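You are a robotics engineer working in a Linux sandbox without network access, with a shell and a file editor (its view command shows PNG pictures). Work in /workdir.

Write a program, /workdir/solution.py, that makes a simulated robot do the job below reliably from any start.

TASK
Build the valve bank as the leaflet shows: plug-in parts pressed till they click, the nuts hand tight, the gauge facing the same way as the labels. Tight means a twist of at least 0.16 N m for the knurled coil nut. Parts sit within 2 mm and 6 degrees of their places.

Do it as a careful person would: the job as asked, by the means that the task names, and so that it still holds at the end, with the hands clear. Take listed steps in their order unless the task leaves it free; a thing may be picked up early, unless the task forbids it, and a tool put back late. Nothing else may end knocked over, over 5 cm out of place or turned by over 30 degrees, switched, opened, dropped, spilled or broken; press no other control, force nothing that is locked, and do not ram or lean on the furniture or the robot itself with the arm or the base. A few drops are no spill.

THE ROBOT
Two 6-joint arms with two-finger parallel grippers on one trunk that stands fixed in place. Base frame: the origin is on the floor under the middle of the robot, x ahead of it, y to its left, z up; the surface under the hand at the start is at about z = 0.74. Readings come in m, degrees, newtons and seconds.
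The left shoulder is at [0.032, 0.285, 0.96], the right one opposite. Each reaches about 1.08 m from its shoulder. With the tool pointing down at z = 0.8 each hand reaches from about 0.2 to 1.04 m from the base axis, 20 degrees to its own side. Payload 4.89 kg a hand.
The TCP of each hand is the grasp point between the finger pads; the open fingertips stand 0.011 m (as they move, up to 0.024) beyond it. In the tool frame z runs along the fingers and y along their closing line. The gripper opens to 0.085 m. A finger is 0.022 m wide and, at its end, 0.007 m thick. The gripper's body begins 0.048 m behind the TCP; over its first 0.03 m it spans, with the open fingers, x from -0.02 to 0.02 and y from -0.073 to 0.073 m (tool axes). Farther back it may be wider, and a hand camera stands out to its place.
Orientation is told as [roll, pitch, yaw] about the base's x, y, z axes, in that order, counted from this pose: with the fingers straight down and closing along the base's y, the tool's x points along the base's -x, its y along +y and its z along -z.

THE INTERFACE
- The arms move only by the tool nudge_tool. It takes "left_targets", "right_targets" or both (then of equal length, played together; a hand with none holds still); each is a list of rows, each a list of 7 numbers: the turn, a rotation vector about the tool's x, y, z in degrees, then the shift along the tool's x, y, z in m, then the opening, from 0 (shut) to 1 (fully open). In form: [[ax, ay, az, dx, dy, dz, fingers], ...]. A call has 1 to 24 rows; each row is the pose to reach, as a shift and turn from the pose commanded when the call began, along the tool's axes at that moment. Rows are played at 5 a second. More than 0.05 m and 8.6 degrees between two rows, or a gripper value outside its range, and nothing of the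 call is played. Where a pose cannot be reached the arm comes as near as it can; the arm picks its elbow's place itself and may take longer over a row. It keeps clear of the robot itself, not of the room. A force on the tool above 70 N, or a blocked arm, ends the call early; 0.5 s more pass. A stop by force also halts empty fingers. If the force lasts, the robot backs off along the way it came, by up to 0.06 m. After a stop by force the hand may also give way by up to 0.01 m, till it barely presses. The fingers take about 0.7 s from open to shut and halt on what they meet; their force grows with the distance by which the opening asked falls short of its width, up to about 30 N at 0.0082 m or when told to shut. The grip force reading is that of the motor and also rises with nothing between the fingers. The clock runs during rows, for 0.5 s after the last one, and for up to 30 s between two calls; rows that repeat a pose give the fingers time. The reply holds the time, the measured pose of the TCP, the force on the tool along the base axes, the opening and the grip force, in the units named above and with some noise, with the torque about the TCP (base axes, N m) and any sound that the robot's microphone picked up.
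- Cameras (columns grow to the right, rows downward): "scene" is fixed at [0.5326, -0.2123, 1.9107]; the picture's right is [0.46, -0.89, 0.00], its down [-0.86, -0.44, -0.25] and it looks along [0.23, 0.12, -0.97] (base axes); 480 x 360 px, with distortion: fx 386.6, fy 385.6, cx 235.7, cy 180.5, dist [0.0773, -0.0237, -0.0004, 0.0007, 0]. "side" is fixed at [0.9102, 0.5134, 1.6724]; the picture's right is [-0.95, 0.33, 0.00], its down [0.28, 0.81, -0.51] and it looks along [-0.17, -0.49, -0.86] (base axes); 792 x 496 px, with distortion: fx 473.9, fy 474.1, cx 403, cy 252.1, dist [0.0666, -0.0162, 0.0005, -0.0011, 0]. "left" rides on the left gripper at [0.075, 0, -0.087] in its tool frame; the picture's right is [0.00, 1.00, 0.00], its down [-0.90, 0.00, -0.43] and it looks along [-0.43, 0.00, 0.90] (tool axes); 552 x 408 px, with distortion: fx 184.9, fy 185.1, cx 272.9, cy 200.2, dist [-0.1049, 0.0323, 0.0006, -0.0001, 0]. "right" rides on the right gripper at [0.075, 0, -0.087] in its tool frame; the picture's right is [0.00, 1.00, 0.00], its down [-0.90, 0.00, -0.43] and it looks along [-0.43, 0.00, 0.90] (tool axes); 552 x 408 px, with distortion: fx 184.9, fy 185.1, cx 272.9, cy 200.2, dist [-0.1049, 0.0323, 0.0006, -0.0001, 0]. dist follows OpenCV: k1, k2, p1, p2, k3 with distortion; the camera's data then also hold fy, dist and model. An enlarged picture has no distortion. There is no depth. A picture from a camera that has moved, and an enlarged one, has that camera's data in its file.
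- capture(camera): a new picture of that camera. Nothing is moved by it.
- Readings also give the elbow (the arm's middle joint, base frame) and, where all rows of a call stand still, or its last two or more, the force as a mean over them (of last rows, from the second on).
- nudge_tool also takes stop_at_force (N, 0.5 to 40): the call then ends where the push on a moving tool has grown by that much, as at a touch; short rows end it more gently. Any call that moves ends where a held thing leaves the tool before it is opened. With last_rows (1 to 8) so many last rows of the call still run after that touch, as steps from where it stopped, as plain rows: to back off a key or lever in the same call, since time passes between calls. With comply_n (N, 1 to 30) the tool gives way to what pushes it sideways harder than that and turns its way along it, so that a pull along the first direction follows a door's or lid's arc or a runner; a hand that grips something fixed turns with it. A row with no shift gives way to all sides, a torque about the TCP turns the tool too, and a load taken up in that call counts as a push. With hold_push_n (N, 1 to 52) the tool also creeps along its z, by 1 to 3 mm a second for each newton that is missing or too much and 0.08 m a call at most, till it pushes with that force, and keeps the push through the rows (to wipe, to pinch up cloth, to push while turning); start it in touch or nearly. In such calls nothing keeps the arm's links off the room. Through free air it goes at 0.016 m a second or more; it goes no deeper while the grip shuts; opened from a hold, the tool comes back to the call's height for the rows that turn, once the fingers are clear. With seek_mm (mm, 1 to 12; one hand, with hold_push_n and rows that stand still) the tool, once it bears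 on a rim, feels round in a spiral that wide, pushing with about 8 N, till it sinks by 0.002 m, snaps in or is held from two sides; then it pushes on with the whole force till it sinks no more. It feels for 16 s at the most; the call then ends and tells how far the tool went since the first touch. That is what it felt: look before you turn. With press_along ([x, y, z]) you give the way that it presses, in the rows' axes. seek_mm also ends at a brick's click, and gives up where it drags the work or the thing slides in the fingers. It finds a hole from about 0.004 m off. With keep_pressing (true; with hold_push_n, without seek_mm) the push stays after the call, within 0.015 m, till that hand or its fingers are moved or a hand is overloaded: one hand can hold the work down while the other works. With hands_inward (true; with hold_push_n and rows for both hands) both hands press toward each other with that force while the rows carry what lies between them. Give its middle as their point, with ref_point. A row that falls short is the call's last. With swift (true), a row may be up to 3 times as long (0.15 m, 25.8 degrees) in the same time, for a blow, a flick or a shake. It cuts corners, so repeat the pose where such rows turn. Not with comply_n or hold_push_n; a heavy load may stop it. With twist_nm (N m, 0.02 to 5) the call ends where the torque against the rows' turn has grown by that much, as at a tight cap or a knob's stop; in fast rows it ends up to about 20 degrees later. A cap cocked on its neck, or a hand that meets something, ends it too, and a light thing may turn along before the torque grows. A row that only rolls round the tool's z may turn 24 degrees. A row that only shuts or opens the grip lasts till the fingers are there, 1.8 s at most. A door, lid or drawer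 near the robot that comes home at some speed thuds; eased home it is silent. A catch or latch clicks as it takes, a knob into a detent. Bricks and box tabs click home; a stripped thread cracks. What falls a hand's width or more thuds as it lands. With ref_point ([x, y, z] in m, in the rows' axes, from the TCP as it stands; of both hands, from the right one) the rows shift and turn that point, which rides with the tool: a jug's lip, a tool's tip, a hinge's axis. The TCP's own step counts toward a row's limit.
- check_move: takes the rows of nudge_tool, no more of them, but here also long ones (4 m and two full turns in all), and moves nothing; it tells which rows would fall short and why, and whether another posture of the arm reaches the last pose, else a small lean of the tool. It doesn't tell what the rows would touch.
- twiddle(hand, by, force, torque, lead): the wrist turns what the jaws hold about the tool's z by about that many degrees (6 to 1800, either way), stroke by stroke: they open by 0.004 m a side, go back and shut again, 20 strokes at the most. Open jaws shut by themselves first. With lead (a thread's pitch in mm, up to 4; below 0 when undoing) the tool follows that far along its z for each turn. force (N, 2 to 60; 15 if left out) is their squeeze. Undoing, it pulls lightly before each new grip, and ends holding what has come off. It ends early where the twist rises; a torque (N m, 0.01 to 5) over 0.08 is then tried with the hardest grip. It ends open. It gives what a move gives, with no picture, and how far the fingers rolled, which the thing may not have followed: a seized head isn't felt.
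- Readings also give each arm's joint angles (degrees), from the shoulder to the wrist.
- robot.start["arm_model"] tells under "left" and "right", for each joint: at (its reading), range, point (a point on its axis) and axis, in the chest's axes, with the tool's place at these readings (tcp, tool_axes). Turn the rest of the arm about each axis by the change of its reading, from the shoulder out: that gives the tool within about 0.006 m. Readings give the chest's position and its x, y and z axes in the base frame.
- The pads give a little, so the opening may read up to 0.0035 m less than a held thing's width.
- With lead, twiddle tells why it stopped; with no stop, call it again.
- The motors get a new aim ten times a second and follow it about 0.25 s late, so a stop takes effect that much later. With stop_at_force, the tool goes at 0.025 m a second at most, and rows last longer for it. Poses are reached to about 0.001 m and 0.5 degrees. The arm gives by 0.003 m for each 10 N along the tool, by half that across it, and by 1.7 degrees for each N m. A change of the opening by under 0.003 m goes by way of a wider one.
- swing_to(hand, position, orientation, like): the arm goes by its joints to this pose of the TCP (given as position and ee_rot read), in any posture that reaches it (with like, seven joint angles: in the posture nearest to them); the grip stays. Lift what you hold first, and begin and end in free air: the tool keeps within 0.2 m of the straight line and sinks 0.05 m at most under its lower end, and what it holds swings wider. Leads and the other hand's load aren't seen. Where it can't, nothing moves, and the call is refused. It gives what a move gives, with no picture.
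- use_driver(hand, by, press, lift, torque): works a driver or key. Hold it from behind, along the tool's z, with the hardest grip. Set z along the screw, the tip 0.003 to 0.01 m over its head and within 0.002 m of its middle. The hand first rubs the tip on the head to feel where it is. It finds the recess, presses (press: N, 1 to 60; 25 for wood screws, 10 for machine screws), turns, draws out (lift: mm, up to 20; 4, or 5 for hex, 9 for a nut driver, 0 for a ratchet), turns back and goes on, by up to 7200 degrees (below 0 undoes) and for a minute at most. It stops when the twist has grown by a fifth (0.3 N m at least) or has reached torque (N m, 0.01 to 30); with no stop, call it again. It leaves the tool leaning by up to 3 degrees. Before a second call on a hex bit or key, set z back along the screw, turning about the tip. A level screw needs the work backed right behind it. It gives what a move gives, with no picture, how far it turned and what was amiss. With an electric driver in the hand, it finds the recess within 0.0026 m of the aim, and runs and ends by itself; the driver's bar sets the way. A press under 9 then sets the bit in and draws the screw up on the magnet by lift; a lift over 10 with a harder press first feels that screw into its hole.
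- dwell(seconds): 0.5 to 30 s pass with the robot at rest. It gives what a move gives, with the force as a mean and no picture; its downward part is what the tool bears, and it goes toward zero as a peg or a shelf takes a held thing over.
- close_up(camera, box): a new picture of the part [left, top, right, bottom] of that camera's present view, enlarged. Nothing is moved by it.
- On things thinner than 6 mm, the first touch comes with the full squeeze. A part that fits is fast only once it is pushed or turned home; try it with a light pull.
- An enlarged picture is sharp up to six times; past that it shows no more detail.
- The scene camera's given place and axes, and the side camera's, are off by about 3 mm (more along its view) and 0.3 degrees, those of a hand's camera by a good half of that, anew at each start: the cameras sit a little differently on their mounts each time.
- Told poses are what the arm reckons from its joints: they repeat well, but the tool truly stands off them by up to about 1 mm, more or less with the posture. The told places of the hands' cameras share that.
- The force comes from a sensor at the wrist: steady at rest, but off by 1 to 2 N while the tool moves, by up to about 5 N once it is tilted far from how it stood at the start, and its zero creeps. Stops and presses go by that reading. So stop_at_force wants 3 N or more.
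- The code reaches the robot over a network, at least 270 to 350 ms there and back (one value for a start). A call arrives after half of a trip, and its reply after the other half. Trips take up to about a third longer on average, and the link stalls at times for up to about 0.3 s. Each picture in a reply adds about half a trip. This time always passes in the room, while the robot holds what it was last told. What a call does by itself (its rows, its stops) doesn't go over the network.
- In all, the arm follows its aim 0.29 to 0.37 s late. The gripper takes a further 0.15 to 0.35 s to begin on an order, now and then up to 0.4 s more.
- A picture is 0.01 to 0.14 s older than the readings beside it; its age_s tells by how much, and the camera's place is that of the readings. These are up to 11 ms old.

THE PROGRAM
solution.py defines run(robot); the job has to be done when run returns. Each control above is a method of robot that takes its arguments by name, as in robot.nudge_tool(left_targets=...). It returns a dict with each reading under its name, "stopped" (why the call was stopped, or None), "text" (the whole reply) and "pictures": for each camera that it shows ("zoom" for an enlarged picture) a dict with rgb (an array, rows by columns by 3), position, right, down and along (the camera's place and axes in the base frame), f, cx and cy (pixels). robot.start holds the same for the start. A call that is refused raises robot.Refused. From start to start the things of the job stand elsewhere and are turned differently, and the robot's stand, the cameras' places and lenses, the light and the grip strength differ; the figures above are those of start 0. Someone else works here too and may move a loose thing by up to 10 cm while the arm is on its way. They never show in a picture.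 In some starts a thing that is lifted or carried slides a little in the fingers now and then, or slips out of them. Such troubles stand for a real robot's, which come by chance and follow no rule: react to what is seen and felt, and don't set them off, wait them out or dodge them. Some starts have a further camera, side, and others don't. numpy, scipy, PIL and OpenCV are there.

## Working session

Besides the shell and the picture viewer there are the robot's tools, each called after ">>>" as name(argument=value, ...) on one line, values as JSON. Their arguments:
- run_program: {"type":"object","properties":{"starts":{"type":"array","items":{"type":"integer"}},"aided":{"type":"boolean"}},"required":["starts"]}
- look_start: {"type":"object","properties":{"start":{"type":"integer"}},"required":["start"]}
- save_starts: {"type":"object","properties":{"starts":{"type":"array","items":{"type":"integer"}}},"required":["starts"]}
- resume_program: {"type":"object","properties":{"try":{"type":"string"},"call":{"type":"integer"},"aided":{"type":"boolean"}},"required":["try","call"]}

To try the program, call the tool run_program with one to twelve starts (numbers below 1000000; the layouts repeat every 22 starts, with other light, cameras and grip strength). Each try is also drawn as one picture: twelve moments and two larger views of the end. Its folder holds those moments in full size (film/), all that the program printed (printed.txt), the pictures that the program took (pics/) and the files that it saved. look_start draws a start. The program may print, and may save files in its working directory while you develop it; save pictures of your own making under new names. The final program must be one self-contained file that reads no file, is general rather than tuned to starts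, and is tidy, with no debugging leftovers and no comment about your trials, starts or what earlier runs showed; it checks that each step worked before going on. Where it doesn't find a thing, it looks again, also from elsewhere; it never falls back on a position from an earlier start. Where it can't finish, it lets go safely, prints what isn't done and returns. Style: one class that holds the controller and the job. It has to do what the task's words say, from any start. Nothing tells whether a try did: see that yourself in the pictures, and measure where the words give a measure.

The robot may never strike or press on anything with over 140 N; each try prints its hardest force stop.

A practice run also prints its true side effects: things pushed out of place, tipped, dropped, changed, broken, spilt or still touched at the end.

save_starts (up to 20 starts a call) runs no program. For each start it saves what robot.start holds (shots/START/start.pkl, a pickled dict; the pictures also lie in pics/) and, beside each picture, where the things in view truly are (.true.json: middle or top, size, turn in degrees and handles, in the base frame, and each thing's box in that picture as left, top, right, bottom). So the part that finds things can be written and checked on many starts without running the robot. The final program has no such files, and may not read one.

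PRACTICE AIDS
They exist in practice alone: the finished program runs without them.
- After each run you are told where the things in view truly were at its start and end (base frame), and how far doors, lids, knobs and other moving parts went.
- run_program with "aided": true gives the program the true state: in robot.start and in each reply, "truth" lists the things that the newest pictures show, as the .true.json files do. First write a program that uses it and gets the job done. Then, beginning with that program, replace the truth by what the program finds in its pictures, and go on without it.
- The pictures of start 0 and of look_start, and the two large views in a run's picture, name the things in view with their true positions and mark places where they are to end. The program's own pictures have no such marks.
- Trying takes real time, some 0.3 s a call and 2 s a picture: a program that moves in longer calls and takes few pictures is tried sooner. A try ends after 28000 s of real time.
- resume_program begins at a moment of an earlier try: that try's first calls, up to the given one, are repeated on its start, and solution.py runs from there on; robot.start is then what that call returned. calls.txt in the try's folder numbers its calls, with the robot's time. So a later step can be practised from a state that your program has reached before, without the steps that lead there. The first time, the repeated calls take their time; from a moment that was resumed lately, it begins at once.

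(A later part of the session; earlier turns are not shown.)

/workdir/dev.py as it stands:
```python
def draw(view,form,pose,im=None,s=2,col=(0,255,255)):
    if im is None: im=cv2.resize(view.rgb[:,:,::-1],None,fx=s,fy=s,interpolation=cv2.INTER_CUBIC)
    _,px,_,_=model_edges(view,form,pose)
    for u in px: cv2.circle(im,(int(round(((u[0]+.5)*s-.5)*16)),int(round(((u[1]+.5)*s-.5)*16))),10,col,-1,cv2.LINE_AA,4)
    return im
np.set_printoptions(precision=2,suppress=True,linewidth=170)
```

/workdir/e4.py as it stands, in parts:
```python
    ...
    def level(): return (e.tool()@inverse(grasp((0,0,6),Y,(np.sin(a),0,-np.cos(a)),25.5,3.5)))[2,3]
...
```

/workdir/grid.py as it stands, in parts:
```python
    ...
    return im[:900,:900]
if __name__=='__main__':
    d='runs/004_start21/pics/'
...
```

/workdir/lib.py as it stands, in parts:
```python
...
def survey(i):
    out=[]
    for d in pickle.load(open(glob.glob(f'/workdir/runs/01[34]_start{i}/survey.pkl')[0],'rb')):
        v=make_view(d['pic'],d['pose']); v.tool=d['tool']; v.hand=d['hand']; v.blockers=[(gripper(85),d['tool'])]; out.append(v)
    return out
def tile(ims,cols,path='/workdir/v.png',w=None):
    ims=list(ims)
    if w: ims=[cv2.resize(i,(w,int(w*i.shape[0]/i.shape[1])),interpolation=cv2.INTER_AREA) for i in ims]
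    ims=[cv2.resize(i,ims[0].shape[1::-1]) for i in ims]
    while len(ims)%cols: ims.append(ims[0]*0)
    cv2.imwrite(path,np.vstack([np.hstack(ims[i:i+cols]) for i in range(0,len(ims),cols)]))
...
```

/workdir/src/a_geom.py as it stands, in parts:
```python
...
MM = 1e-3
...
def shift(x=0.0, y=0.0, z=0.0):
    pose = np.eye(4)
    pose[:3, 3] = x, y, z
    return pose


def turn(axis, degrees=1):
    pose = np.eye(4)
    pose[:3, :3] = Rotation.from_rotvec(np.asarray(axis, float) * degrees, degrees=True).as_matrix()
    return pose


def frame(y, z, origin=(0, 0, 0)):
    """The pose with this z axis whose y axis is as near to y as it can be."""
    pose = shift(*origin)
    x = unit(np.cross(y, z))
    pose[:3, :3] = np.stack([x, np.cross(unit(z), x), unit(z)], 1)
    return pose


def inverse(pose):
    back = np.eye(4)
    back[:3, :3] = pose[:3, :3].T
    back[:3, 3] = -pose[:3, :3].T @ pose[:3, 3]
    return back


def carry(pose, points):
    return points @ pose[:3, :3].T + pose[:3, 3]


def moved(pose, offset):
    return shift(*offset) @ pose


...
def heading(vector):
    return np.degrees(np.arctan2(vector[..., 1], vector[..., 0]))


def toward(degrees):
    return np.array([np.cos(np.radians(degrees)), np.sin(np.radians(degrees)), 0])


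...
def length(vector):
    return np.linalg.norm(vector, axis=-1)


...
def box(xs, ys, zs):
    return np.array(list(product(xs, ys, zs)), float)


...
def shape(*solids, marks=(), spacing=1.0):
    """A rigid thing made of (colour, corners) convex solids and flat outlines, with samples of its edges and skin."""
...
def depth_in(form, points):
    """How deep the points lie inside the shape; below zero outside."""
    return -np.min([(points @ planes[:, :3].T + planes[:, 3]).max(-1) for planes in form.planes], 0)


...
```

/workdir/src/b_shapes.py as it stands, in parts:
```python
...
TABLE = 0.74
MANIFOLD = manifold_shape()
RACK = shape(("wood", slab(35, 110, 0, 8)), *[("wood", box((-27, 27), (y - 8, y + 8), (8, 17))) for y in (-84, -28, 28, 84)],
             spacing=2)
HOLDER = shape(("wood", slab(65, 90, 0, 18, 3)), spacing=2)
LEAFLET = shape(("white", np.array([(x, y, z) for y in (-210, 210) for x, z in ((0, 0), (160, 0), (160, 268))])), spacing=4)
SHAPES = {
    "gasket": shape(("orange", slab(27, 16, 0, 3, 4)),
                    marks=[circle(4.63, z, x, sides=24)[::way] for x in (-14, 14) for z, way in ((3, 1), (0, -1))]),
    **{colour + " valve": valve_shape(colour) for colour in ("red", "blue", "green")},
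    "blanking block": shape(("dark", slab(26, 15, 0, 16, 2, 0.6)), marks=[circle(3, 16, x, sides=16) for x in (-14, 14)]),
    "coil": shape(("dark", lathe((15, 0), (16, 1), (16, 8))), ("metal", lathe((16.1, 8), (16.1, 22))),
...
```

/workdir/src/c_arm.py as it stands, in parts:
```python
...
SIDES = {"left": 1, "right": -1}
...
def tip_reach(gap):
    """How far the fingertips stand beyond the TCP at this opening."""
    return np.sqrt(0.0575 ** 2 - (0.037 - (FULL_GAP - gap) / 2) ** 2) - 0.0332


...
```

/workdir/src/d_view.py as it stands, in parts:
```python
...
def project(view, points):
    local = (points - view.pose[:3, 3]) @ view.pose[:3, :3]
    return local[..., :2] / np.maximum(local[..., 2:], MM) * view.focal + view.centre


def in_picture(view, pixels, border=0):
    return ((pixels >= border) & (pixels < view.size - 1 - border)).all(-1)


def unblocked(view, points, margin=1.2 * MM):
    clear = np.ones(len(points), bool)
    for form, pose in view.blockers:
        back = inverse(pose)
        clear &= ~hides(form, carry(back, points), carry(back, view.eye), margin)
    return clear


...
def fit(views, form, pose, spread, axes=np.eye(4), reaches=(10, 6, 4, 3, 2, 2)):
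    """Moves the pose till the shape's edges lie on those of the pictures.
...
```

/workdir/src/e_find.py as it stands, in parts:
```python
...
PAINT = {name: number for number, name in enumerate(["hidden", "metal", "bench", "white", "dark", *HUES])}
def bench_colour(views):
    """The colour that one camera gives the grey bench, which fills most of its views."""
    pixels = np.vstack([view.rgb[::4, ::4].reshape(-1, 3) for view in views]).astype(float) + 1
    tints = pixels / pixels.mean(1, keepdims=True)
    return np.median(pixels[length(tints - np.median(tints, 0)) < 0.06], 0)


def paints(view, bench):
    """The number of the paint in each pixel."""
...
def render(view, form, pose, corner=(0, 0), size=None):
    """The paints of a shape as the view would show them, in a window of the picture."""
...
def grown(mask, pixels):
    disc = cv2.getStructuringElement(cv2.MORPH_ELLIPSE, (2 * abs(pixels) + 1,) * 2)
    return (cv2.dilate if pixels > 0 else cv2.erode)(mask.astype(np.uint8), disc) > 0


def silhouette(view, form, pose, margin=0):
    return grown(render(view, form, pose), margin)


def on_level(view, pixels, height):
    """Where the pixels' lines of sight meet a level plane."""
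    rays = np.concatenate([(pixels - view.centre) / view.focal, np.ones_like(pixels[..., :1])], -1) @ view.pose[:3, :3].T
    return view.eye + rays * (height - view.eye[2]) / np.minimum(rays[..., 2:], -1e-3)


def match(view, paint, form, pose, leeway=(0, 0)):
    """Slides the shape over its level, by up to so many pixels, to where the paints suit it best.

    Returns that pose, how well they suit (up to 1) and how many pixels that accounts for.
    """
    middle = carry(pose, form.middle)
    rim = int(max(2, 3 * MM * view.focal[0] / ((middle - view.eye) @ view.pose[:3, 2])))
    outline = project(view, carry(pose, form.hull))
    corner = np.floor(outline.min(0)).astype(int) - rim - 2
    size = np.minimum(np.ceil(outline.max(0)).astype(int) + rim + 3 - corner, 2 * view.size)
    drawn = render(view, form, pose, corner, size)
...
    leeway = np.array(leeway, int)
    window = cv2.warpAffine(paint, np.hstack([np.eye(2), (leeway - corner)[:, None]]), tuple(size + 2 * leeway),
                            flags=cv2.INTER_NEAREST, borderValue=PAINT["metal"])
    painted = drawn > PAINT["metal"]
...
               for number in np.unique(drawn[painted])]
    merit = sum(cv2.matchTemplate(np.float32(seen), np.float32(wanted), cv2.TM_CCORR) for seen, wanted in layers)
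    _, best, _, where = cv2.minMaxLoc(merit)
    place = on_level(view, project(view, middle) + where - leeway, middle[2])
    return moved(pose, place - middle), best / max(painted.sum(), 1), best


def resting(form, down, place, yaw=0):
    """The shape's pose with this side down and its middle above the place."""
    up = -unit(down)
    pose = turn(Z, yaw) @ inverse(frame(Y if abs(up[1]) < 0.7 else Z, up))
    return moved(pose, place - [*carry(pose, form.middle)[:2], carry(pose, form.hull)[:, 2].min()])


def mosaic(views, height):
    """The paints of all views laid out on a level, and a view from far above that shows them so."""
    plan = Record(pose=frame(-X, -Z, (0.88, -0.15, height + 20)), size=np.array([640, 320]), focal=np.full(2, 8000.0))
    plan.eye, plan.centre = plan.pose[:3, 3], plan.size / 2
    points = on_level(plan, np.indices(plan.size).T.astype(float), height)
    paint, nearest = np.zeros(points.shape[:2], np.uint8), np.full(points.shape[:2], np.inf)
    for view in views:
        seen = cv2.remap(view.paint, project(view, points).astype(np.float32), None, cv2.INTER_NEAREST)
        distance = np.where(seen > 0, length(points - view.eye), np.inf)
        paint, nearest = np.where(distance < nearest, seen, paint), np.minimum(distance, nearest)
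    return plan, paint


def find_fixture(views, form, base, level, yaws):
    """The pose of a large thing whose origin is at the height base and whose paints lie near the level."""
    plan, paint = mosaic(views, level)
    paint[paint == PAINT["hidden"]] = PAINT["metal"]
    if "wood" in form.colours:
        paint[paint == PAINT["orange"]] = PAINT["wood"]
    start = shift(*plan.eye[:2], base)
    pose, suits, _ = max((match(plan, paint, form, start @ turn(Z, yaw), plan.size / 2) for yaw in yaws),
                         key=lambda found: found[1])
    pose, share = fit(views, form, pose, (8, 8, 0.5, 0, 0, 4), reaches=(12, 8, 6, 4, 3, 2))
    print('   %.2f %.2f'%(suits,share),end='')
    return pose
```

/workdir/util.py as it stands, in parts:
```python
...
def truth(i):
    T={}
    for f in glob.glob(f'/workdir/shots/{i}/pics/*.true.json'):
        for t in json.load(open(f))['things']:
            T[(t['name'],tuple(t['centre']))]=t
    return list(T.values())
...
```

```bash
cd /workdir && python3 - <<'E'
s=open('src/e_find.py').read()
s=s.replace('''    around = grown(drawn, rim + 1) & ~grown(drawn, 1)
''','''    outside = ~grown(drawn, 1)
''')
s=s.replace('''    layers = [(window == PAINT["hidden"], 0.4 * painted)]
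    layers += [(window == number, (drawn == number) - 0.6 * around) for number in np.unique(drawn[painted])]
''','''    layers = [(0.4 * (window == PAINT["hidden"]) - 0.3 * (window == PAINT["bench"]), painted)]
    layers += [(window == number, (drawn == number) - 0.6 * (grown(drawn == number, rim + 1) & outside))
               for number in np.unique(drawn[painted])]
''')
a=s.index('def largest_patch'); b=s.index('def find_fixture'); s=s[:a]+s[b:]
s=s[:s.index('def find_bench')].rstrip()+'\n'
s=s.replace("pose if suits > 0.3 and share > 0.2 else None","pose")
open('src/e_find.py','w').write(s)
E
cat > t2.py <<'E'
from lib import *
COL=np.array([(0,0,0),(90,90,90),(150,150,150),(255,255,255),(40,40,40),(80,130,170),(0,0,255),(0,128,255),(0,170,170),(0,255,255),(0,200,0),(255,0,0)],np.uint8)
def prep(i):
    vs=survey(i)
    for h in SIDES:
        b=bench_colour([v for v in vs if v.hand==h])
        for v in vs:
            if v.hand==h: v.paint=paints(v,b); v.bench=b
    return vs
if __name__=='__main__':
  ims=[]; out={}
  for i in range(22):
    t=time.time(); vs=prep(i)
    M=find_fixture(vs,MANIFOLD,TABLE+0.028,TABLE+0.028,range(-42,43,3))
    R=find_fixture(vs,RACK,TABLE,TABLE+0.012,range(-90,90,6)); H=find_fixture(vs,HOLDER,TABLE,TABLE+0.018,range(-90,90,6))
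    L=find_fixture(vs,LEAFLET,TABLE,TABLE,range(-30,31,3))
    plan,p=mosaic(vs,TABLE); im=COL[p].copy()
    s='%2d'%i
    for f,T in((MANIFOLD,M),(RACK,R),(HOLDER,H),(LEAFLET,L)):
        cv2.polylines(im,[cv2.convexHull(project(plan,carry(T,f.hull)).astype(np.int32))],True,(255,0,255),2)
        s+=' | %.0f %.0f %.1f %.1f'%(*T[:3,3]*1000,heading(T[:3,0]))
    print(s,'%.1fs'%(time.time()-t)); cv2.putText(im,str(i),(5,30),0,1,(0,255,255),2); ims.append(im); out[i]=(M,R,H,L)
  tile(ims,4,w=400); pickle.dump(out,open('fix.pkl','wb'))
E
python3 t2.py
```

```text
   0.56 0.90   0.93 0.61   1.00 1.00   0.42 0.42 0 | 850 -170 768.9 -0.0 | 712 -214 740.0 -5.1 | 860 -500 740.3 -0.0 | 1067 -248 739.9 -1.4 2.9s
   0.72 0.83   0.94 0.57   0.98 1.00   0.40 0.40 1 | 900 -120 768.6 -0.0 | 731 -119 739.8 -12.3 | 909 -451 740.8 -0.0 | 1102 -158 740.1 2.6 2.7s
   0.67 0.83   0.94 0.53   0.97 1.00   0.47 0.78 2 | 900 -120 768.8 -0.1 | 721 -71 739.2 12.9 | 910 -450 740.3 0.0 | 1106 -82 740.4 3.1 2.9s
   0.69 0.79   0.92 0.54   0.96 0.99   0.47 0.77 3 | 900 -120 769.2 0.0 | 764 -132 739.5 8.2 | 909 -426 740.2 1.9 | 1078 -87 740.5 0.7 2.9s
   0.50 0.89   0.91 0.60   0.99 0.95   0.49 0.40 4 | 850 -171 768.4 -0.2 | 716 -192 739.5 2.3 | 857 -527 740.1 -6.0 | 1115 -113 740.3 1.9 2.8s
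   0.53 0.88   0.95 0.63   0.98 1.00   0.40 0.25 5 | 850 -121 768.1 -0.1 | 710 -68 739.0 1.1 | 860 -451 740.2 0.0 | 1109 -47 740.0 21.5 2.7s
   0.70 0.82   0.93 0.61   0.98 1.00   0.47 0.79 6 | 900 -121 768.3 -0.0 | 732 -150 739.3 -2.5 | 910 -451 739.9 -0.0 | 1091 -169 741.3 -5.0 3.2s
   0.49 0.89   0.92 0.55   0.99 0.99   0.52 0.24 7 | 851 -172 767.7 0.1 | 654 -105 739.2 -2.5 | 861 -502 740.0 -0.0 | 1074 -165 740.0 18.7 3.3s
   0.45 0.86   0.93 0.54   0.99 1.00   0.59 0.24 8 | 850 -120 768.6 -0.1 | 665 -92 739.7 -1.3 | 860 -450 740.2 -0.0 | 1081 -176 740.1 -9.4 3.1s
   0.58 0.86   0.93 0.61   0.99 0.96   0.55 0.31 9 | 850 -121 768.6 0.1 | 700 -154 740.3 -4.2 | 860 -450 740.1 -0.0 | 1117 -63 740.0 5.4 2.9s
   0.49 0.89   0.91 0.57   1.00 0.98   0.57 0.4310 | 850 -220 768.5 0.1 | 681 -294 739.0 3.7 | 860 -550 739.9 0.1 | 1111 -279 740.0 8.3 2.9s
   0.67 0.80   0.91 0.58   0.97 1.00   0.52 0.3011 | 900 -120 769.0 0.0 | 728 -191 740.0 -21.9 | 910 -450 740.8 0.0 | 1104 -144 740.0 -2.5 2.9s
   0.53 0.91   0.91 0.62   0.99 1.00   0.63 0.2312 | 849 -170 767.6 -0.1 | 708 -186 739.5 -1.8 | 859 -500 739.4 0.0 | 1109 -269 740.0 -2.1 2.8s
   0.58 0.89   0.93 0.64   1.00 1.00   0.46 0.7213 | 850 -170 768.6 0.0 | 712 -176 739.5 -6.0 | 860 -500 740.4 -0.0 | 1035 -186 740.9 8.0 2.8s
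   0.55 0.91   0.93 0.58   1.00 1.00   0.55 0.3214 | 849 -171 768.1 0.0 | 683 -213 739.3 1.8 | 859 -500 740.0 -0.0 | 1117 -120 740.1 3.2 2.7s
   0.53 0.87   0.93 0.55   1.00 0.99   0.41 0.0815 | 851 -171 768.6 0.1 | 685 -289 739.2 -7.0 | 861 -501 740.2 0.1 | 1053 640 740.0 -30.5 2.5s
   0.51 0.83   0.93 0.55   1.00 0.98   0.48 0.7516 | 850 -170 768.0 0.1 | 697 -165 740.1 17.6 | 860 -500 739.6 -0.0 | 1051 -207 741.1 -3.0 2.5s
   0.47 0.89   0.90 0.59   1.00 0.99   0.54 0.3317 | 851 -170 768.8 -0.0 | 665 -169 740.1 8.8 | 861 -500 740.4 -0.0 | 1121 -99 740.3 3.0 2.6s
   0.48 0.91   0.93 0.52   1.00 1.00   0.56 0.2718 | 851 -220 768.8 -0.0 | 690 -225 740.6 -0.0 | 860 -550 740.4 -0.1 | 1034 611 740.0 -26.4 2.6s
   0.51 0.81   0.93 0.63   0.97 0.99   0.44 0.7819 | 901 -170 768.2 0.1 | 722 -165 739.4 -0.4 | 911 -500 739.8 -0.0 | 1108 -213 740.5 0.8 2.7s
   0.55 0.81   0.94 0.52   0.99 1.00   0.48 0.2920 | 850 -121 768.0 0.0 | 673 -73 739.3 1.4 | 860 -451 740.5 0.0 | 1109 -108 740.0 6.5 2.5s
   0.59 0.89   0.90 0.58   0.98 1.00   0.48 0.7521 | 850 -170 768.7 -0.0 | 676 -192 740.1 -4.0 | 854 -469 740.5 -2.6 | 1054 -169 741.2 1.9 2.4s
```

View /workdir/v.png

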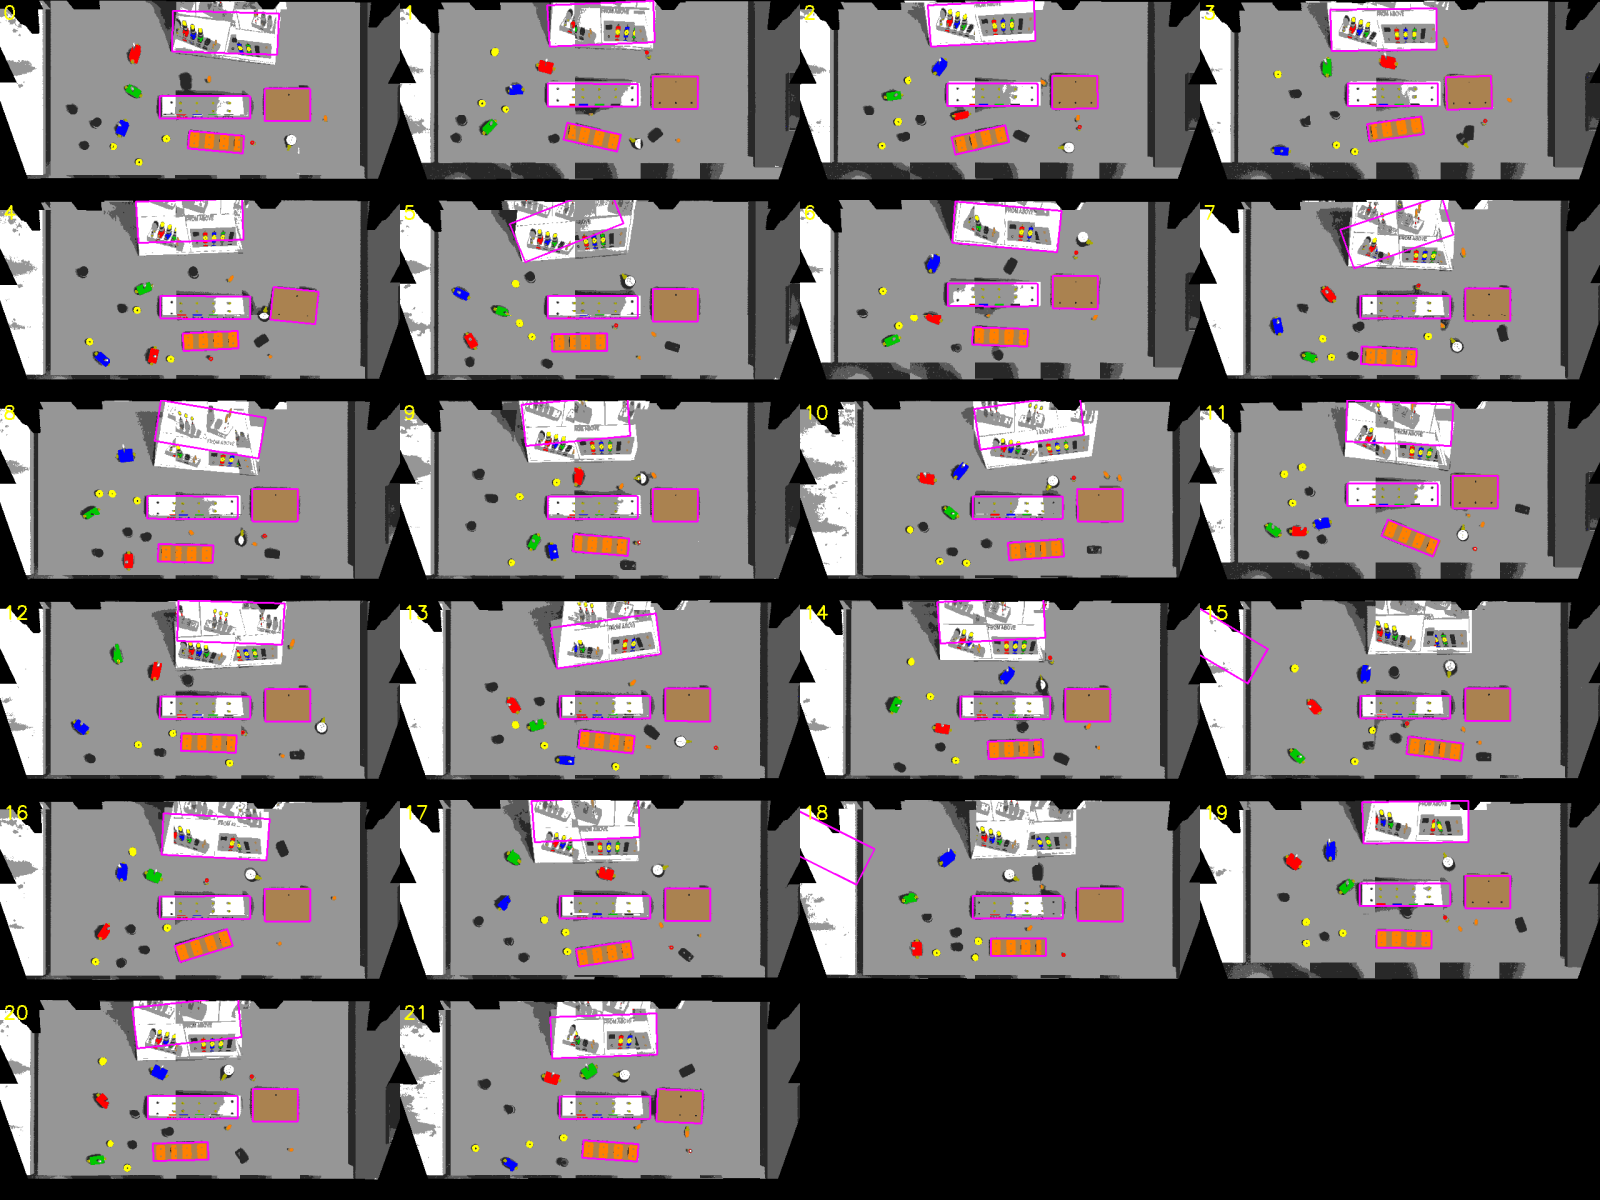

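```bash
cd /workdir && python3 - <<'E'
s=open('src/e_find.py').read()
s=s[:s.index('def find_fixture')]+'''def find_fixture(views, form, base, level, yaws):
    """The pose of a large thing whose origin is at the height base and whose paints lie near the level."""
    plan, paint = mosaic(views, level)
    if "wood" in form.colours:
        paint[paint == PAINT["orange"]] = PAINT["wood"]
    start = shift(*plan.eye[:2], base)
    pose, suits, _ = max((match(plan, paint, form, start @ turn(Z, yaw), plan.size / 2) for yaw in yaws),
                         key=lambda found: found[1])
    pose, share = fit(views, form, pose, (8, 8, 0.5, 0, 0, 4), reaches=(12, 8, 6, 4, 3, 2))
    return pose if suits > 0.25 and share > 0.35 else None


def find_leaflet(views, manifold):
    """The leaflet's pose, from the long white edge on which it stands."""
    plan, paint = mosaic(views, TABLE)
    white = np.float32((paint == PAINT["white"]) & ~silhouette(plan, MANIFOLD, manifold, 10))
    strip, found = shape(("white", box((0, 20), (-210, 210), (0, 1))), spacing=20), []
    for yaw in range(-45, 46, 2):
        pose = shift(*plan.eye[:2], TABLE) @ turn(Z, yaw)
        behind, before = (render(plan, strip, pose @ shift(x), plan.centre - 100, (200, 200)) > 0 for x in (0, -0.02))
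        _, best, _, where = cv2.minMaxLoc(cv2.filter2D(white, -1, np.float32(behind) - before, borderType=0))
        found.append((best / behind.sum(), yaw, on_level(plan, np.array(where), TABLE)))
    suits, yaw, place = max(found, key=lambda entry: entry[0])
    pose, share = fit(views, LEAFLET, shift(*place) @ turn(Z, yaw), (5, 20, 0, 0, 0, 2), reaches=(20, 12, 8, 6, 4, 3))
    print(' L %.2f %.2f'%(suits,share),end='')
    return pose if suits > 0.25 else None
'''
s=s.replace('''    paint, nearest = np.zeros(points.shape[:2], np.uint8), np.full(points.shape[:2], np.inf)''','''    paint, nearest = np.full(points.shape[:2], PAINT["metal"], np.uint8), np.full(points.shape[:2], np.inf)''')
open('src/e_find.py','w').write(s)
s=open('t2.py').read()
s=s.replace("L=find_fixture(vs,LEAFLET,TABLE,TABLE,range(-30,31,3))","L=find_leaflet(vs,M)").replace("s+=' | %.0f %.0f %.1f %.1f'%(*T[:3,3]*1000,heading(T[:3,0]))","s=' %d | %.0f %.0f %.1f %.1f'%(i,*T[:3,3]*1000,heading(T[:3,0]))")
open('t2.py','w').write(s)
E
python3 t2.py
```

```text
 L 0.58 0.71 0 | 1048 -241 740.0 -7.2 2.7s
 L 0.51 0.66 1 | 1090 -157 740.0 -2.5 2.7s
 L 0.85 0.77 2 | 1106 -82 740.0 3.1 2.7s
 L 0.83 0.75 3 | 1078 -87 740.0 0.7 2.7s
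 L 0.75 0.75 4 | 1065 -115 740.0 2.1 2.6s
 L 0.51 0.77 5 | 1051 -52 740.0 4.9 2.7s
 L 0.74 0.65 6 | 1092 -169 740.0 -5.1 2.8s
 L 0.66 0.66 7 | 1009 -151 740.0 -2.3 2.5s
 L 0.70 0.66 8 | 998 -174 740.0 -5.0 2.5s
 L 0.76 0.68 9 | 1035 -75 740.0 1.1 2.6s
 L 0.82 0.72 10 | 1030 -308 740.0 7.1 2.7s
 L 0.67 0.62 11 | 1028 -134 740.0 -7.3 2.7s
 L 0.73 0.75 12 | 1013 -265 740.0 3.3 2.5s
 L 0.74 0.66 13 | 1035 -186 740.0 8.1 2.4s
 L 0.78 0.65 14 | 1039 -119 740.0 -0.5 2.7s
 L 0.65 0.70 15 | 1066 -227 740.0 0.7 2.8s
 L 0.80 0.68 16 | 1051 -207 740.0 -3.0 2.8s
 L 0.72 0.69 17 | 1032 -98 740.0 0.9 2.7s
 L 0.72 0.72 18 | 1054 -243 740.0 2.4 2.6s
 L 0.74 0.78 19 | 1109 -213 740.0 0.8 2.7s
 L 0.63 0.73 20 | 1044 -109 740.0 1.6 2.6s
 L 0.71 0.62 21 | 1055 -169 740.0 1.8 2.6s
```

```bash
cd /workdir && python3 - <<'E'
s=open('src/e_find.py').read()
s=s.replace("""    pose, share = fit(views, LEAFLET, shift(*place) @ turn(Z, yaw), (5, 20, 0, 0, 0, 2), reaches=(20, 12, 8, 6, 4, 3))
    print(' L %.2f %.2f'%(suits,share),end='')
    return pose if suits > 0.25 else None
""","""    pose, share = fit(views, LEAFLET, shift(*place) @ turn(Z, yaw), (5, 20, 0, 0, 0, 2), reaches=(20, 12, 8, 6, 4, 3))
    return pose if suits > 0.2 and share > 0.35 else None
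""")
s+='''

def unexplained(view, things):
    """The view's paints, with those hidden that these things account for."""
    paint = view.paint.copy()
    for form, pose in things:
        drawn = render(view, form, pose)
        for number in np.unique(drawn[drawn > 0]):
            shown = PAINT["white"] if number == PAINT["metal"] else number
            paint[grown(drawn == number, 4) & (paint == shown)] = PAINT["metal"]
        if form is LEAFLET:
            paint[grown(drawn, 3)] = PAINT["hidden"]
    return paint


def patches(view, paint, name):
    """The middle of each patch of one paint that may belong to a part, and how far it spreads, in pixels."""
    per_mm = MM * view.focal[0] / (view.eye[2] - TABLE)
    core = grown(paint == PAINT[name], -max(1, round((5 if name in ("dark", "white") else 1) * per_mm)))
    _, _, boxes, middles = cv2.connectedComponentsWithStats(core.astype(np.uint8))
    return [(middle, max(width, height) / 2) for (_, _, width, height, area), middle in zip(boxes[1:], middles[1:])
            if 6 < area / per_mm ** 2 < 8000]


def standing_places(view, pixel, supports):
    """Where a part that shows in the pixel may stand: on the table or on one of the (shape, pose) supports."""
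    places = []
    for form, pose in supports:
        level = carry(pose, form.corners[-1 if form is RACK else 0])[:, 2].max()
        place = on_level(view, pixel, level + 0.008)
        if depth_in(form, carry(inverse(pose), np.array([*place[:2], level - 0.013]))) > -0.006:
            places.append(place - [0, 0, 0.008])
    return places + [on_level(view, pixel, TABLE + 0.012) - [0, 0, 0.012]]


def judge(views, kind, pose, spread):
    """Fits a part to the views that show it. Its merit tells how well both its edges and its paints suit them."""
    form = SHAPES[kind]
    outline = carry(pose, form.hull)
    views = [view for view in views if in_picture(view, project(view, outline), 3).mean() > 0.9
             and unblocked(view, outline[::7]).mean() > 0.7]
    pose, share = fit(views, form, pose, spread, reaches=(8, 6, 4, 3, 2))
    suits = np.mean([match(view, view.loose, form, pose, (1, 1))[1] for view in views] or [0])
    return Record(kind=kind, pose=pose, merit=share * max(suits, 0), share=share, suits=suits)


def guesses(view, kind, supports):
    """The resting poses of this kind of part that suit the view's patches of paint best."""
    form = SHAPES[kind]
    for middle, spread in [patch for name in KINDS[kind].paints for patch in patches(view, view.loose, name)]:
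        for place, (down, period) in product(standing_places(view, middle, supports), KINDS[kind].rests):
            leeway = [min(spread, 40) + form.radius * view.focal[0] / length(place - view.eye)] * 2
            tries = [match(view, view.loose, form, resting(form, down, place, yaw), leeway) for yaw in range(0, period, 15)]
            pose, suits, _ = max(tries, key=lambda found: found[1])
            if suits > 0.3:
                yield pose


def overlap(a, b):
    """How deep two (shape, pose) things reach into each other."""
    if length(carry(a[1], a[0].middle) - carry(b[1], b[0].middle)) > a[0].radius + b[0].radius:
        return 0
    return max(depth_in(one[0], carry(inverse(one[1]) @ other[1], np.vstack([other[0].skin, other[0].middle]))).max()
               for one, other in ((a, b), (b, a)))


def spot(views, wanted, fixed):
    """Finds loose parts, at most those in the list of wanted kinds, around and on the fixed (shape, pose) things."""
    supports = [thing for thing in fixed if any(thing[0] is form for form in (MANIFOLD, RACK, HOLDER))]
    for view in views:
        view.loose = unexplained(view, fixed)
    found = [judge(views, kind, pose, (3, 3, 0.5, 0, 0, 8))
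             for view, kind in product(views, sorted(set(wanted))) for pose in guesses(view, kind, supports)]
    parts, wanted = [], list(wanted)
    spot.all = found
    for part in sorted(found, key=lambda part: -part.merit):
        others = fixed + [(SHAPES[other.kind], other.pose) for other in parts]
        if part.merit > 0.15 and part.kind in wanted and max(overlap((SHAPES[part.kind], part.pose), other) for other in others) < 1.4 * MM:
            parts.append(part)
            wanted.remove(part.kind)
    return parts
'''
open('src/e_find.py','w').write(s)
E
cat > src/b_shapes_kinds.py <<'E'


def grips(closings, width, height, reach, leans, cost=0, aside=0, x=0):
    """Ways to hold a part, as tool poses in its frame.

    The fingers close along one of the closings on the point at this height and reach so far beyond it. They come from
    above, leaning about the closing line; a leaning finger's lower corner is moved aside, toward the point.
    """
    made = []
    for closing, lean in product([way * np.array(closing) for closing in closings for way in (1, -1)],
                                 {way * lean for lean in leans for way in (1, -1)}):
        centre = frame(closing, closing[2] * closing - Z, (x * MM, 0, height * MM)) @ turn(Y, lean)
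        offset = shift(-aside * MM * np.clip(lean / 20, -1, 1), 0, reach * MM - tip_reach(width * MM))
        made.append(Record(pose=centre @ offset, centre=centre[:3, 3], width=width * MM, cost=cost))
    return made


ROUND = [toward(angle) for angle in range(0, 180, 15)]
LEANS = (0, 6, 12, 20, 28, 36, 45, 54)
STANDS, LIES, HEADLONG = (-Z, 1), (Y, 360), (Z, 1)
VALVE_GRIPS = grips([Y], 30, 19, 7, LEANS) + grips([Y], 30, 21.5, 6, (0, 6, 12), 0.1) + grips(ROUND, 10, 45, 6, LEANS, 0.8)


def stem_grips(width):
    return grips(ROUND, width, 27, 7, LEANS[:5]) + grips(ROUND, width, 29, 4.5, (36, 45, 54, 135), 0.3, -6.5)


KINDS = {
    "gasket": Record(paints=["orange"], rests=[(-Z, 180)], symmetry=180,
                     grips=grips([Y], 32, 1.5, 2.5, LEANS[:3]) + grips([Y], 32, 1.5, 1, LEANS[:1], 0.3)),
    **{colour + " valve": Record(paints=[colour], rests=[(-Z, 180), LIES], symmetry=180, grips=VALVE_GRIPS)
       for colour in ("red", "blue", "green")},
    "blanking block": Record(paints=["dark"], rests=[(-Z, 180), (Z, 180), LIES, (X, 360)], symmetry=180,
                             grips=grips([Y], 30, 9.5, 5, LEANS + (135,), 0, 6) + grips([X], 52, 9.5, 5, LEANS + (135,), 0, 6)),
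    "coil": Record(paints=["dark"], rests=[STANDS, LIES], symmetry=15, grips=grips(ROUND, 32, 18, 7, LEANS)),
    "nut": Record(paints=["yellow"], rests=[STANDS, LIES], symmetry=15, grips=grips(ROUND, 25.6, 8, 4.5, LEANS, 0, 6.5)),
    "silencer": Record(paints=["orange"], rests=[STANDS, LIES], symmetry=60, grips=stem_grips(14.9)),
    "coupling": Record(paints=["red"], rests=[STANDS, HEADLONG, LIES], symmetry=60, grips=stem_grips(14.3)),
    "gauge": Record(paints=["white", "dark"], rests=[(X, 360), (-X, 360), ((0, 0.91, -0.42), 360), ((0, -0.91, -0.42), 360)],
                    symmetry=360, grips=[]),
}
E
mv src/b_shapes_kinds.py src/c_kinds.py
cat > t4.py <<'E'
from t2 import *
FIX=pickle.load(open('fix.pkl','rb'))
ALL=['gasket']*4+['red valve','blue valve','green valve','blanking block']+['coil']*3+['nut']*3+['silencer']*2+['coupling','gauge']
NAME={'gasket':'valve gasket','blanking block':'blanking block','coil':'solenoid coil','nut':'knurled coil nut','coupling':'supply coupling','gauge':'manifold gauge'}
def one(i):
    t=time.time(); vs=prep(i); fixed=list(zip((MANIFOLD,RACK,HOLDER,LEAFLET),FIX[i]))
    parts=spot(vs,ALL,fixed); T=truth(i); s=''; worst=0
    for p in parts:
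        c=carry(p.pose,SHAPES[p.kind].middle)
        if p.kind=='silencer': e=0
        else: e=min([length(np.array(x['centre'])-c) for x in T if x['name']==NAME.get(p.kind,'plug-in valve')] or [9])*1000
        up=p.pose[2,2]
        if e>3 or p.merit<0.4 or (up<0.99 and not(p.kind=='gauge' and p.pose[2,0]<-0.99)): s+=' [%s %.2f=%.2f*%.2f e%.0f up%.1f]'%(p.kind,p.merit,p.share,p.suits,e,up)
    far=[q for q in spot.all if min(length(carry(q.pose,SHAPES[q.kind].middle)-carry(p.pose,SHAPES[p.kind].middle)) for p in parts)>0.03]
    q=max(far,key=lambda q:q.merit) if far else None
    print(i,len(parts),'%.0fs'%(time.time()-t),len(spot.all),s,'| false',q and '%s %.2f'%(q.kind,q.merit),flush=True)
    return [(p.kind,p.pose) for p in parts]
if __name__=='__main__':
    from multiprocessing import Pool
    cv2.setNumThreads(1)
    ids=[int(a) for a in sys.argv[1:]] or list(range(22))
    with Pool(2) as p: R=p.map(one,ids,1)
    if len(ids)==22: pickle.dump(R,open('parts.pkl','wb'))
E
OMP_NUM_THREADS=1 OPENBLAS_NUM_THREADS=1 python3 t4.py 0 3 4 21
```

```text
0 18 23s 377  [blanking block 0.93=1.00*0.93 e1 up-1.0] | false blanking block 0.53
3 18 26s 385  [blanking block 0.89=0.96*0.93 e1 up-1.0] [silencer 0.37=0.72*0.52 e0 up1.0] [gauge 0.27=0.40*0.68 e342 up0.4] | false blanking block 0.40
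4 18 30s 424  [blanking block 0.97=1.00*0.97 e0 up-1.0] [silencer 0.28=0.75*0.38 e0 up1.0] | false blanking block 0.57
21 18 31s 400  [blanking block 0.98=1.00*0.98 e1 up-1.0] [silencer 0.72=0.99*0.73 e0 up0.0] | false blanking block 0.60
```

```bash
cd /workdir && cat > t5.py <<'E'
from t4 import *
def crop(vs,kind,pose,txt):
    f=SHAPES[kind]; c=carry(pose,f.middle)
    v=min(vs,key=lambda v:length(project(v,c)-v.size/2)); u=project(v,c)
    im=draw(v,f,pose,s=3); pa=cv2.resize(COL[v.loose],None,fx=3,fy=3,interpolation=0)
    g=lambda a:cv2.getRectSubPix(a,(240,240),tuple(float(x) for x in u*3))
    o=np.vstack([g(im),g(pa)]); cv2.putText(o,txt,(3,14),0,0.45,(0,255,255),1); return o
if __name__=='__main__':
  ims=[]
  for i in (3,4):
    vs=prep(i); fixed=list(zip((MANIFOLD,RACK,HOLDER,LEAFLET),FIX[i])); parts=spot(vs,ALL,fixed)
    far=sorted([q for q in spot.all if min(length(carry(q.pose,SHAPES[q.kind].middle)-carry(p.pose,SHAPES[p.kind].middle)) for p in parts)>0.03],key=lambda q:-q.merit)
    g=[q for q in sorted(spot.all,key=lambda q:-q.merit) if q.kind=='gauge' and abs(q.pose[1,3]+0.4)<0.08]
    for q in far[:2]+[p for p in parts if p.merit<0.4]+g[:2]: ims.append(crop(vs,q.kind,q.pose,'%d %s %.2f*%.2f'%(i,q.kind[:8],q.share,q.suits)))
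  tile(ims,6)
E
OMP_NUM_THREADS=1 OPENBLAS_NUM_THREADS=1 python3 t5.py && echo ok
```

```text
ok
```

View /workdir/v.png

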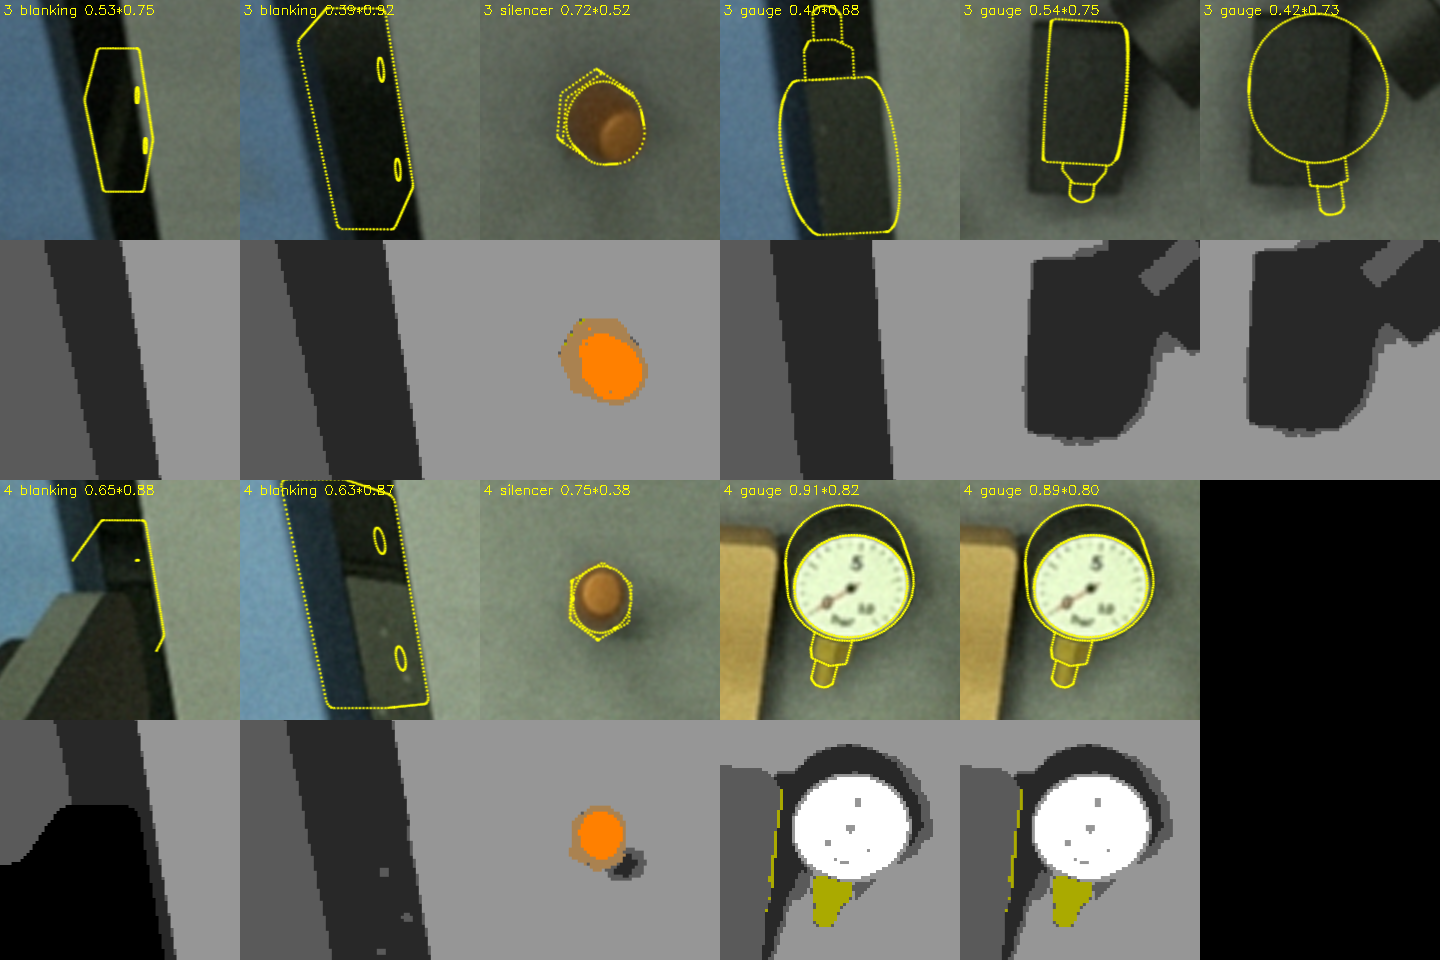

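```bash
cd /workdir && python3 - <<'E'
s=open('src/e_find.py').read()
s=s.replace('''            paint[grown(drawn, 3)] = PAINT["hidden"]
    return paint
''','''            paint[grown(drawn, 3)] = PAINT["hidden"]
    return np.where(paint == PAINT["wood"], np.uint8(PAINT["orange"]), paint)
''')
s=s.replace('''            if 6 < area / per_mm ** 2 < 8000]''','''            if area > 6 * per_mm ** 2 and max(width, height) < 130 * per_mm]''')
a=s.index('    painted = drawn > PAINT["metal"]'); b=s.index('    _, best, _, where = cv2.minMaxLoc(merit)')
s=s[:a]+'''    numbers, areas = np.unique(drawn[drawn > PAINT["metal"]], return_counts=True)
    weights = np.zeros(len(PAINT))
    weights[numbers] = areas ** -0.3 / (areas ** 0.7).sum()
    layers = [(0.4 * (window == PAINT["hidden"]) - 0.3 * (window == PAINT["bench"]), weights[drawn])]
    layers += [(window == number, weights[number] * ((drawn == number) - 0.6 * (grown(drawn == number, rim + 1) & outside)))
               for number in numbers]
    merit = sum(cv2.matchTemplate(np.float32(seen), np.float32(wanted), cv2.TM_CCORR) for seen, wanted in layers)
'''+s[b:]
s=s.replace("return moved(pose, place - middle), best / max(painted.sum(), 1), best","return moved(pose, place - middle), best")
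s=s.replace("Returns that pose, how well they suit (up to 1) and how many pixels that accounts for.","Returns that pose and how well they suit, up to 1.")
s=s.replace("pose, suits, _ = max(","pose, suits = max(").replace('''for yaw in yaws),
                         key=''','''for yaw in yaws),
                      key=''')
s=s[:s.index('def spot')]+'''def things_of(parts):
    return [(SHAPES[part.kind], part.pose) for part in parts]


def spot(views, wanted, fixed):
    """Finds loose parts, at most those in the list of wanted kinds, around and on the fixed (shape, pose) things."""
    supports = [thing for thing in fixed if any(thing[0] is form for form in (MANIFOLD, RACK, HOLDER))]
    parts, wanted = [], list(wanted)
    for least in (0.55, 0.3):
        for view in views:
            view.loose = unexplained(view, fixed + things_of(parts))
        found = [judge(views, kind, pose, (3, 3, 0.5, 0, 0, 8))
                 for view, kind in product(views, sorted(set(wanted))) for pose in guesses(view, kind, supports)]
        if least > 0.5: spot.all = found
        for part in sorted(found, key=lambda part: -part.merit - 0.1 * part.pose[2, 2]):
            if part.merit > least and part.kind in wanted and all(
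                    overlap(*things_of([part]), other) < 1.4 * MM for other in fixed + things_of(parts)):
                parts.append(part)
                wanted.remove(part.kind)
    return parts
'''
open('src/e_find.py','w').write(s)
E
OMP_NUM_THREADS=1 OPENBLAS_NUM_THREADS=1 python3 t4.py
```

```text
0 18 24s 297  | false blanking block 0.32
1 18 31s 333  | false silencer 0.32
2 18 32s 293  | false blanking block 0.33
3 18 43s 353  [gauge 0.75=0.98*0.77 e1 up0.4] | false blanking block 0.40
4 18 34s 346  | false silencer 0.33
5 18 33s 336  | false blanking block 0.35
6 18 33s 392  | false blanking block 0.34
7 18 28s 366  | false blanking block 0.23
8 18 28s 300  | false blanking block 0.36
9 18 31s 369  | false blanking block 0.38
10 18 30s 328  | false blanking block 0.57
11 18 33s 386  | false blanking block 0.37
12 18 19s 284  | false blanking block 0.48
13 18 25s 304  | false blanking block 0.35
14 18 26s 343  | false coupling 0.17
16 18 20s 310  | false gauge 0.15
15 18 26s 339  | false blanking block 0.37
18 18 22s 284  | false blanking block 0.54
17 18 29s 323  | false blanking block 0.39
19 18 31s 404  | false blanking block 0.40
20 18 28s 337  [blanking block 0.56=0.95*0.59 e0 up-1.0] | false blanking block 0.48
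21 18 32s 336  [silencer 0.92=0.99*0.92 e0 up0.0] | false blanking block 0.44
```

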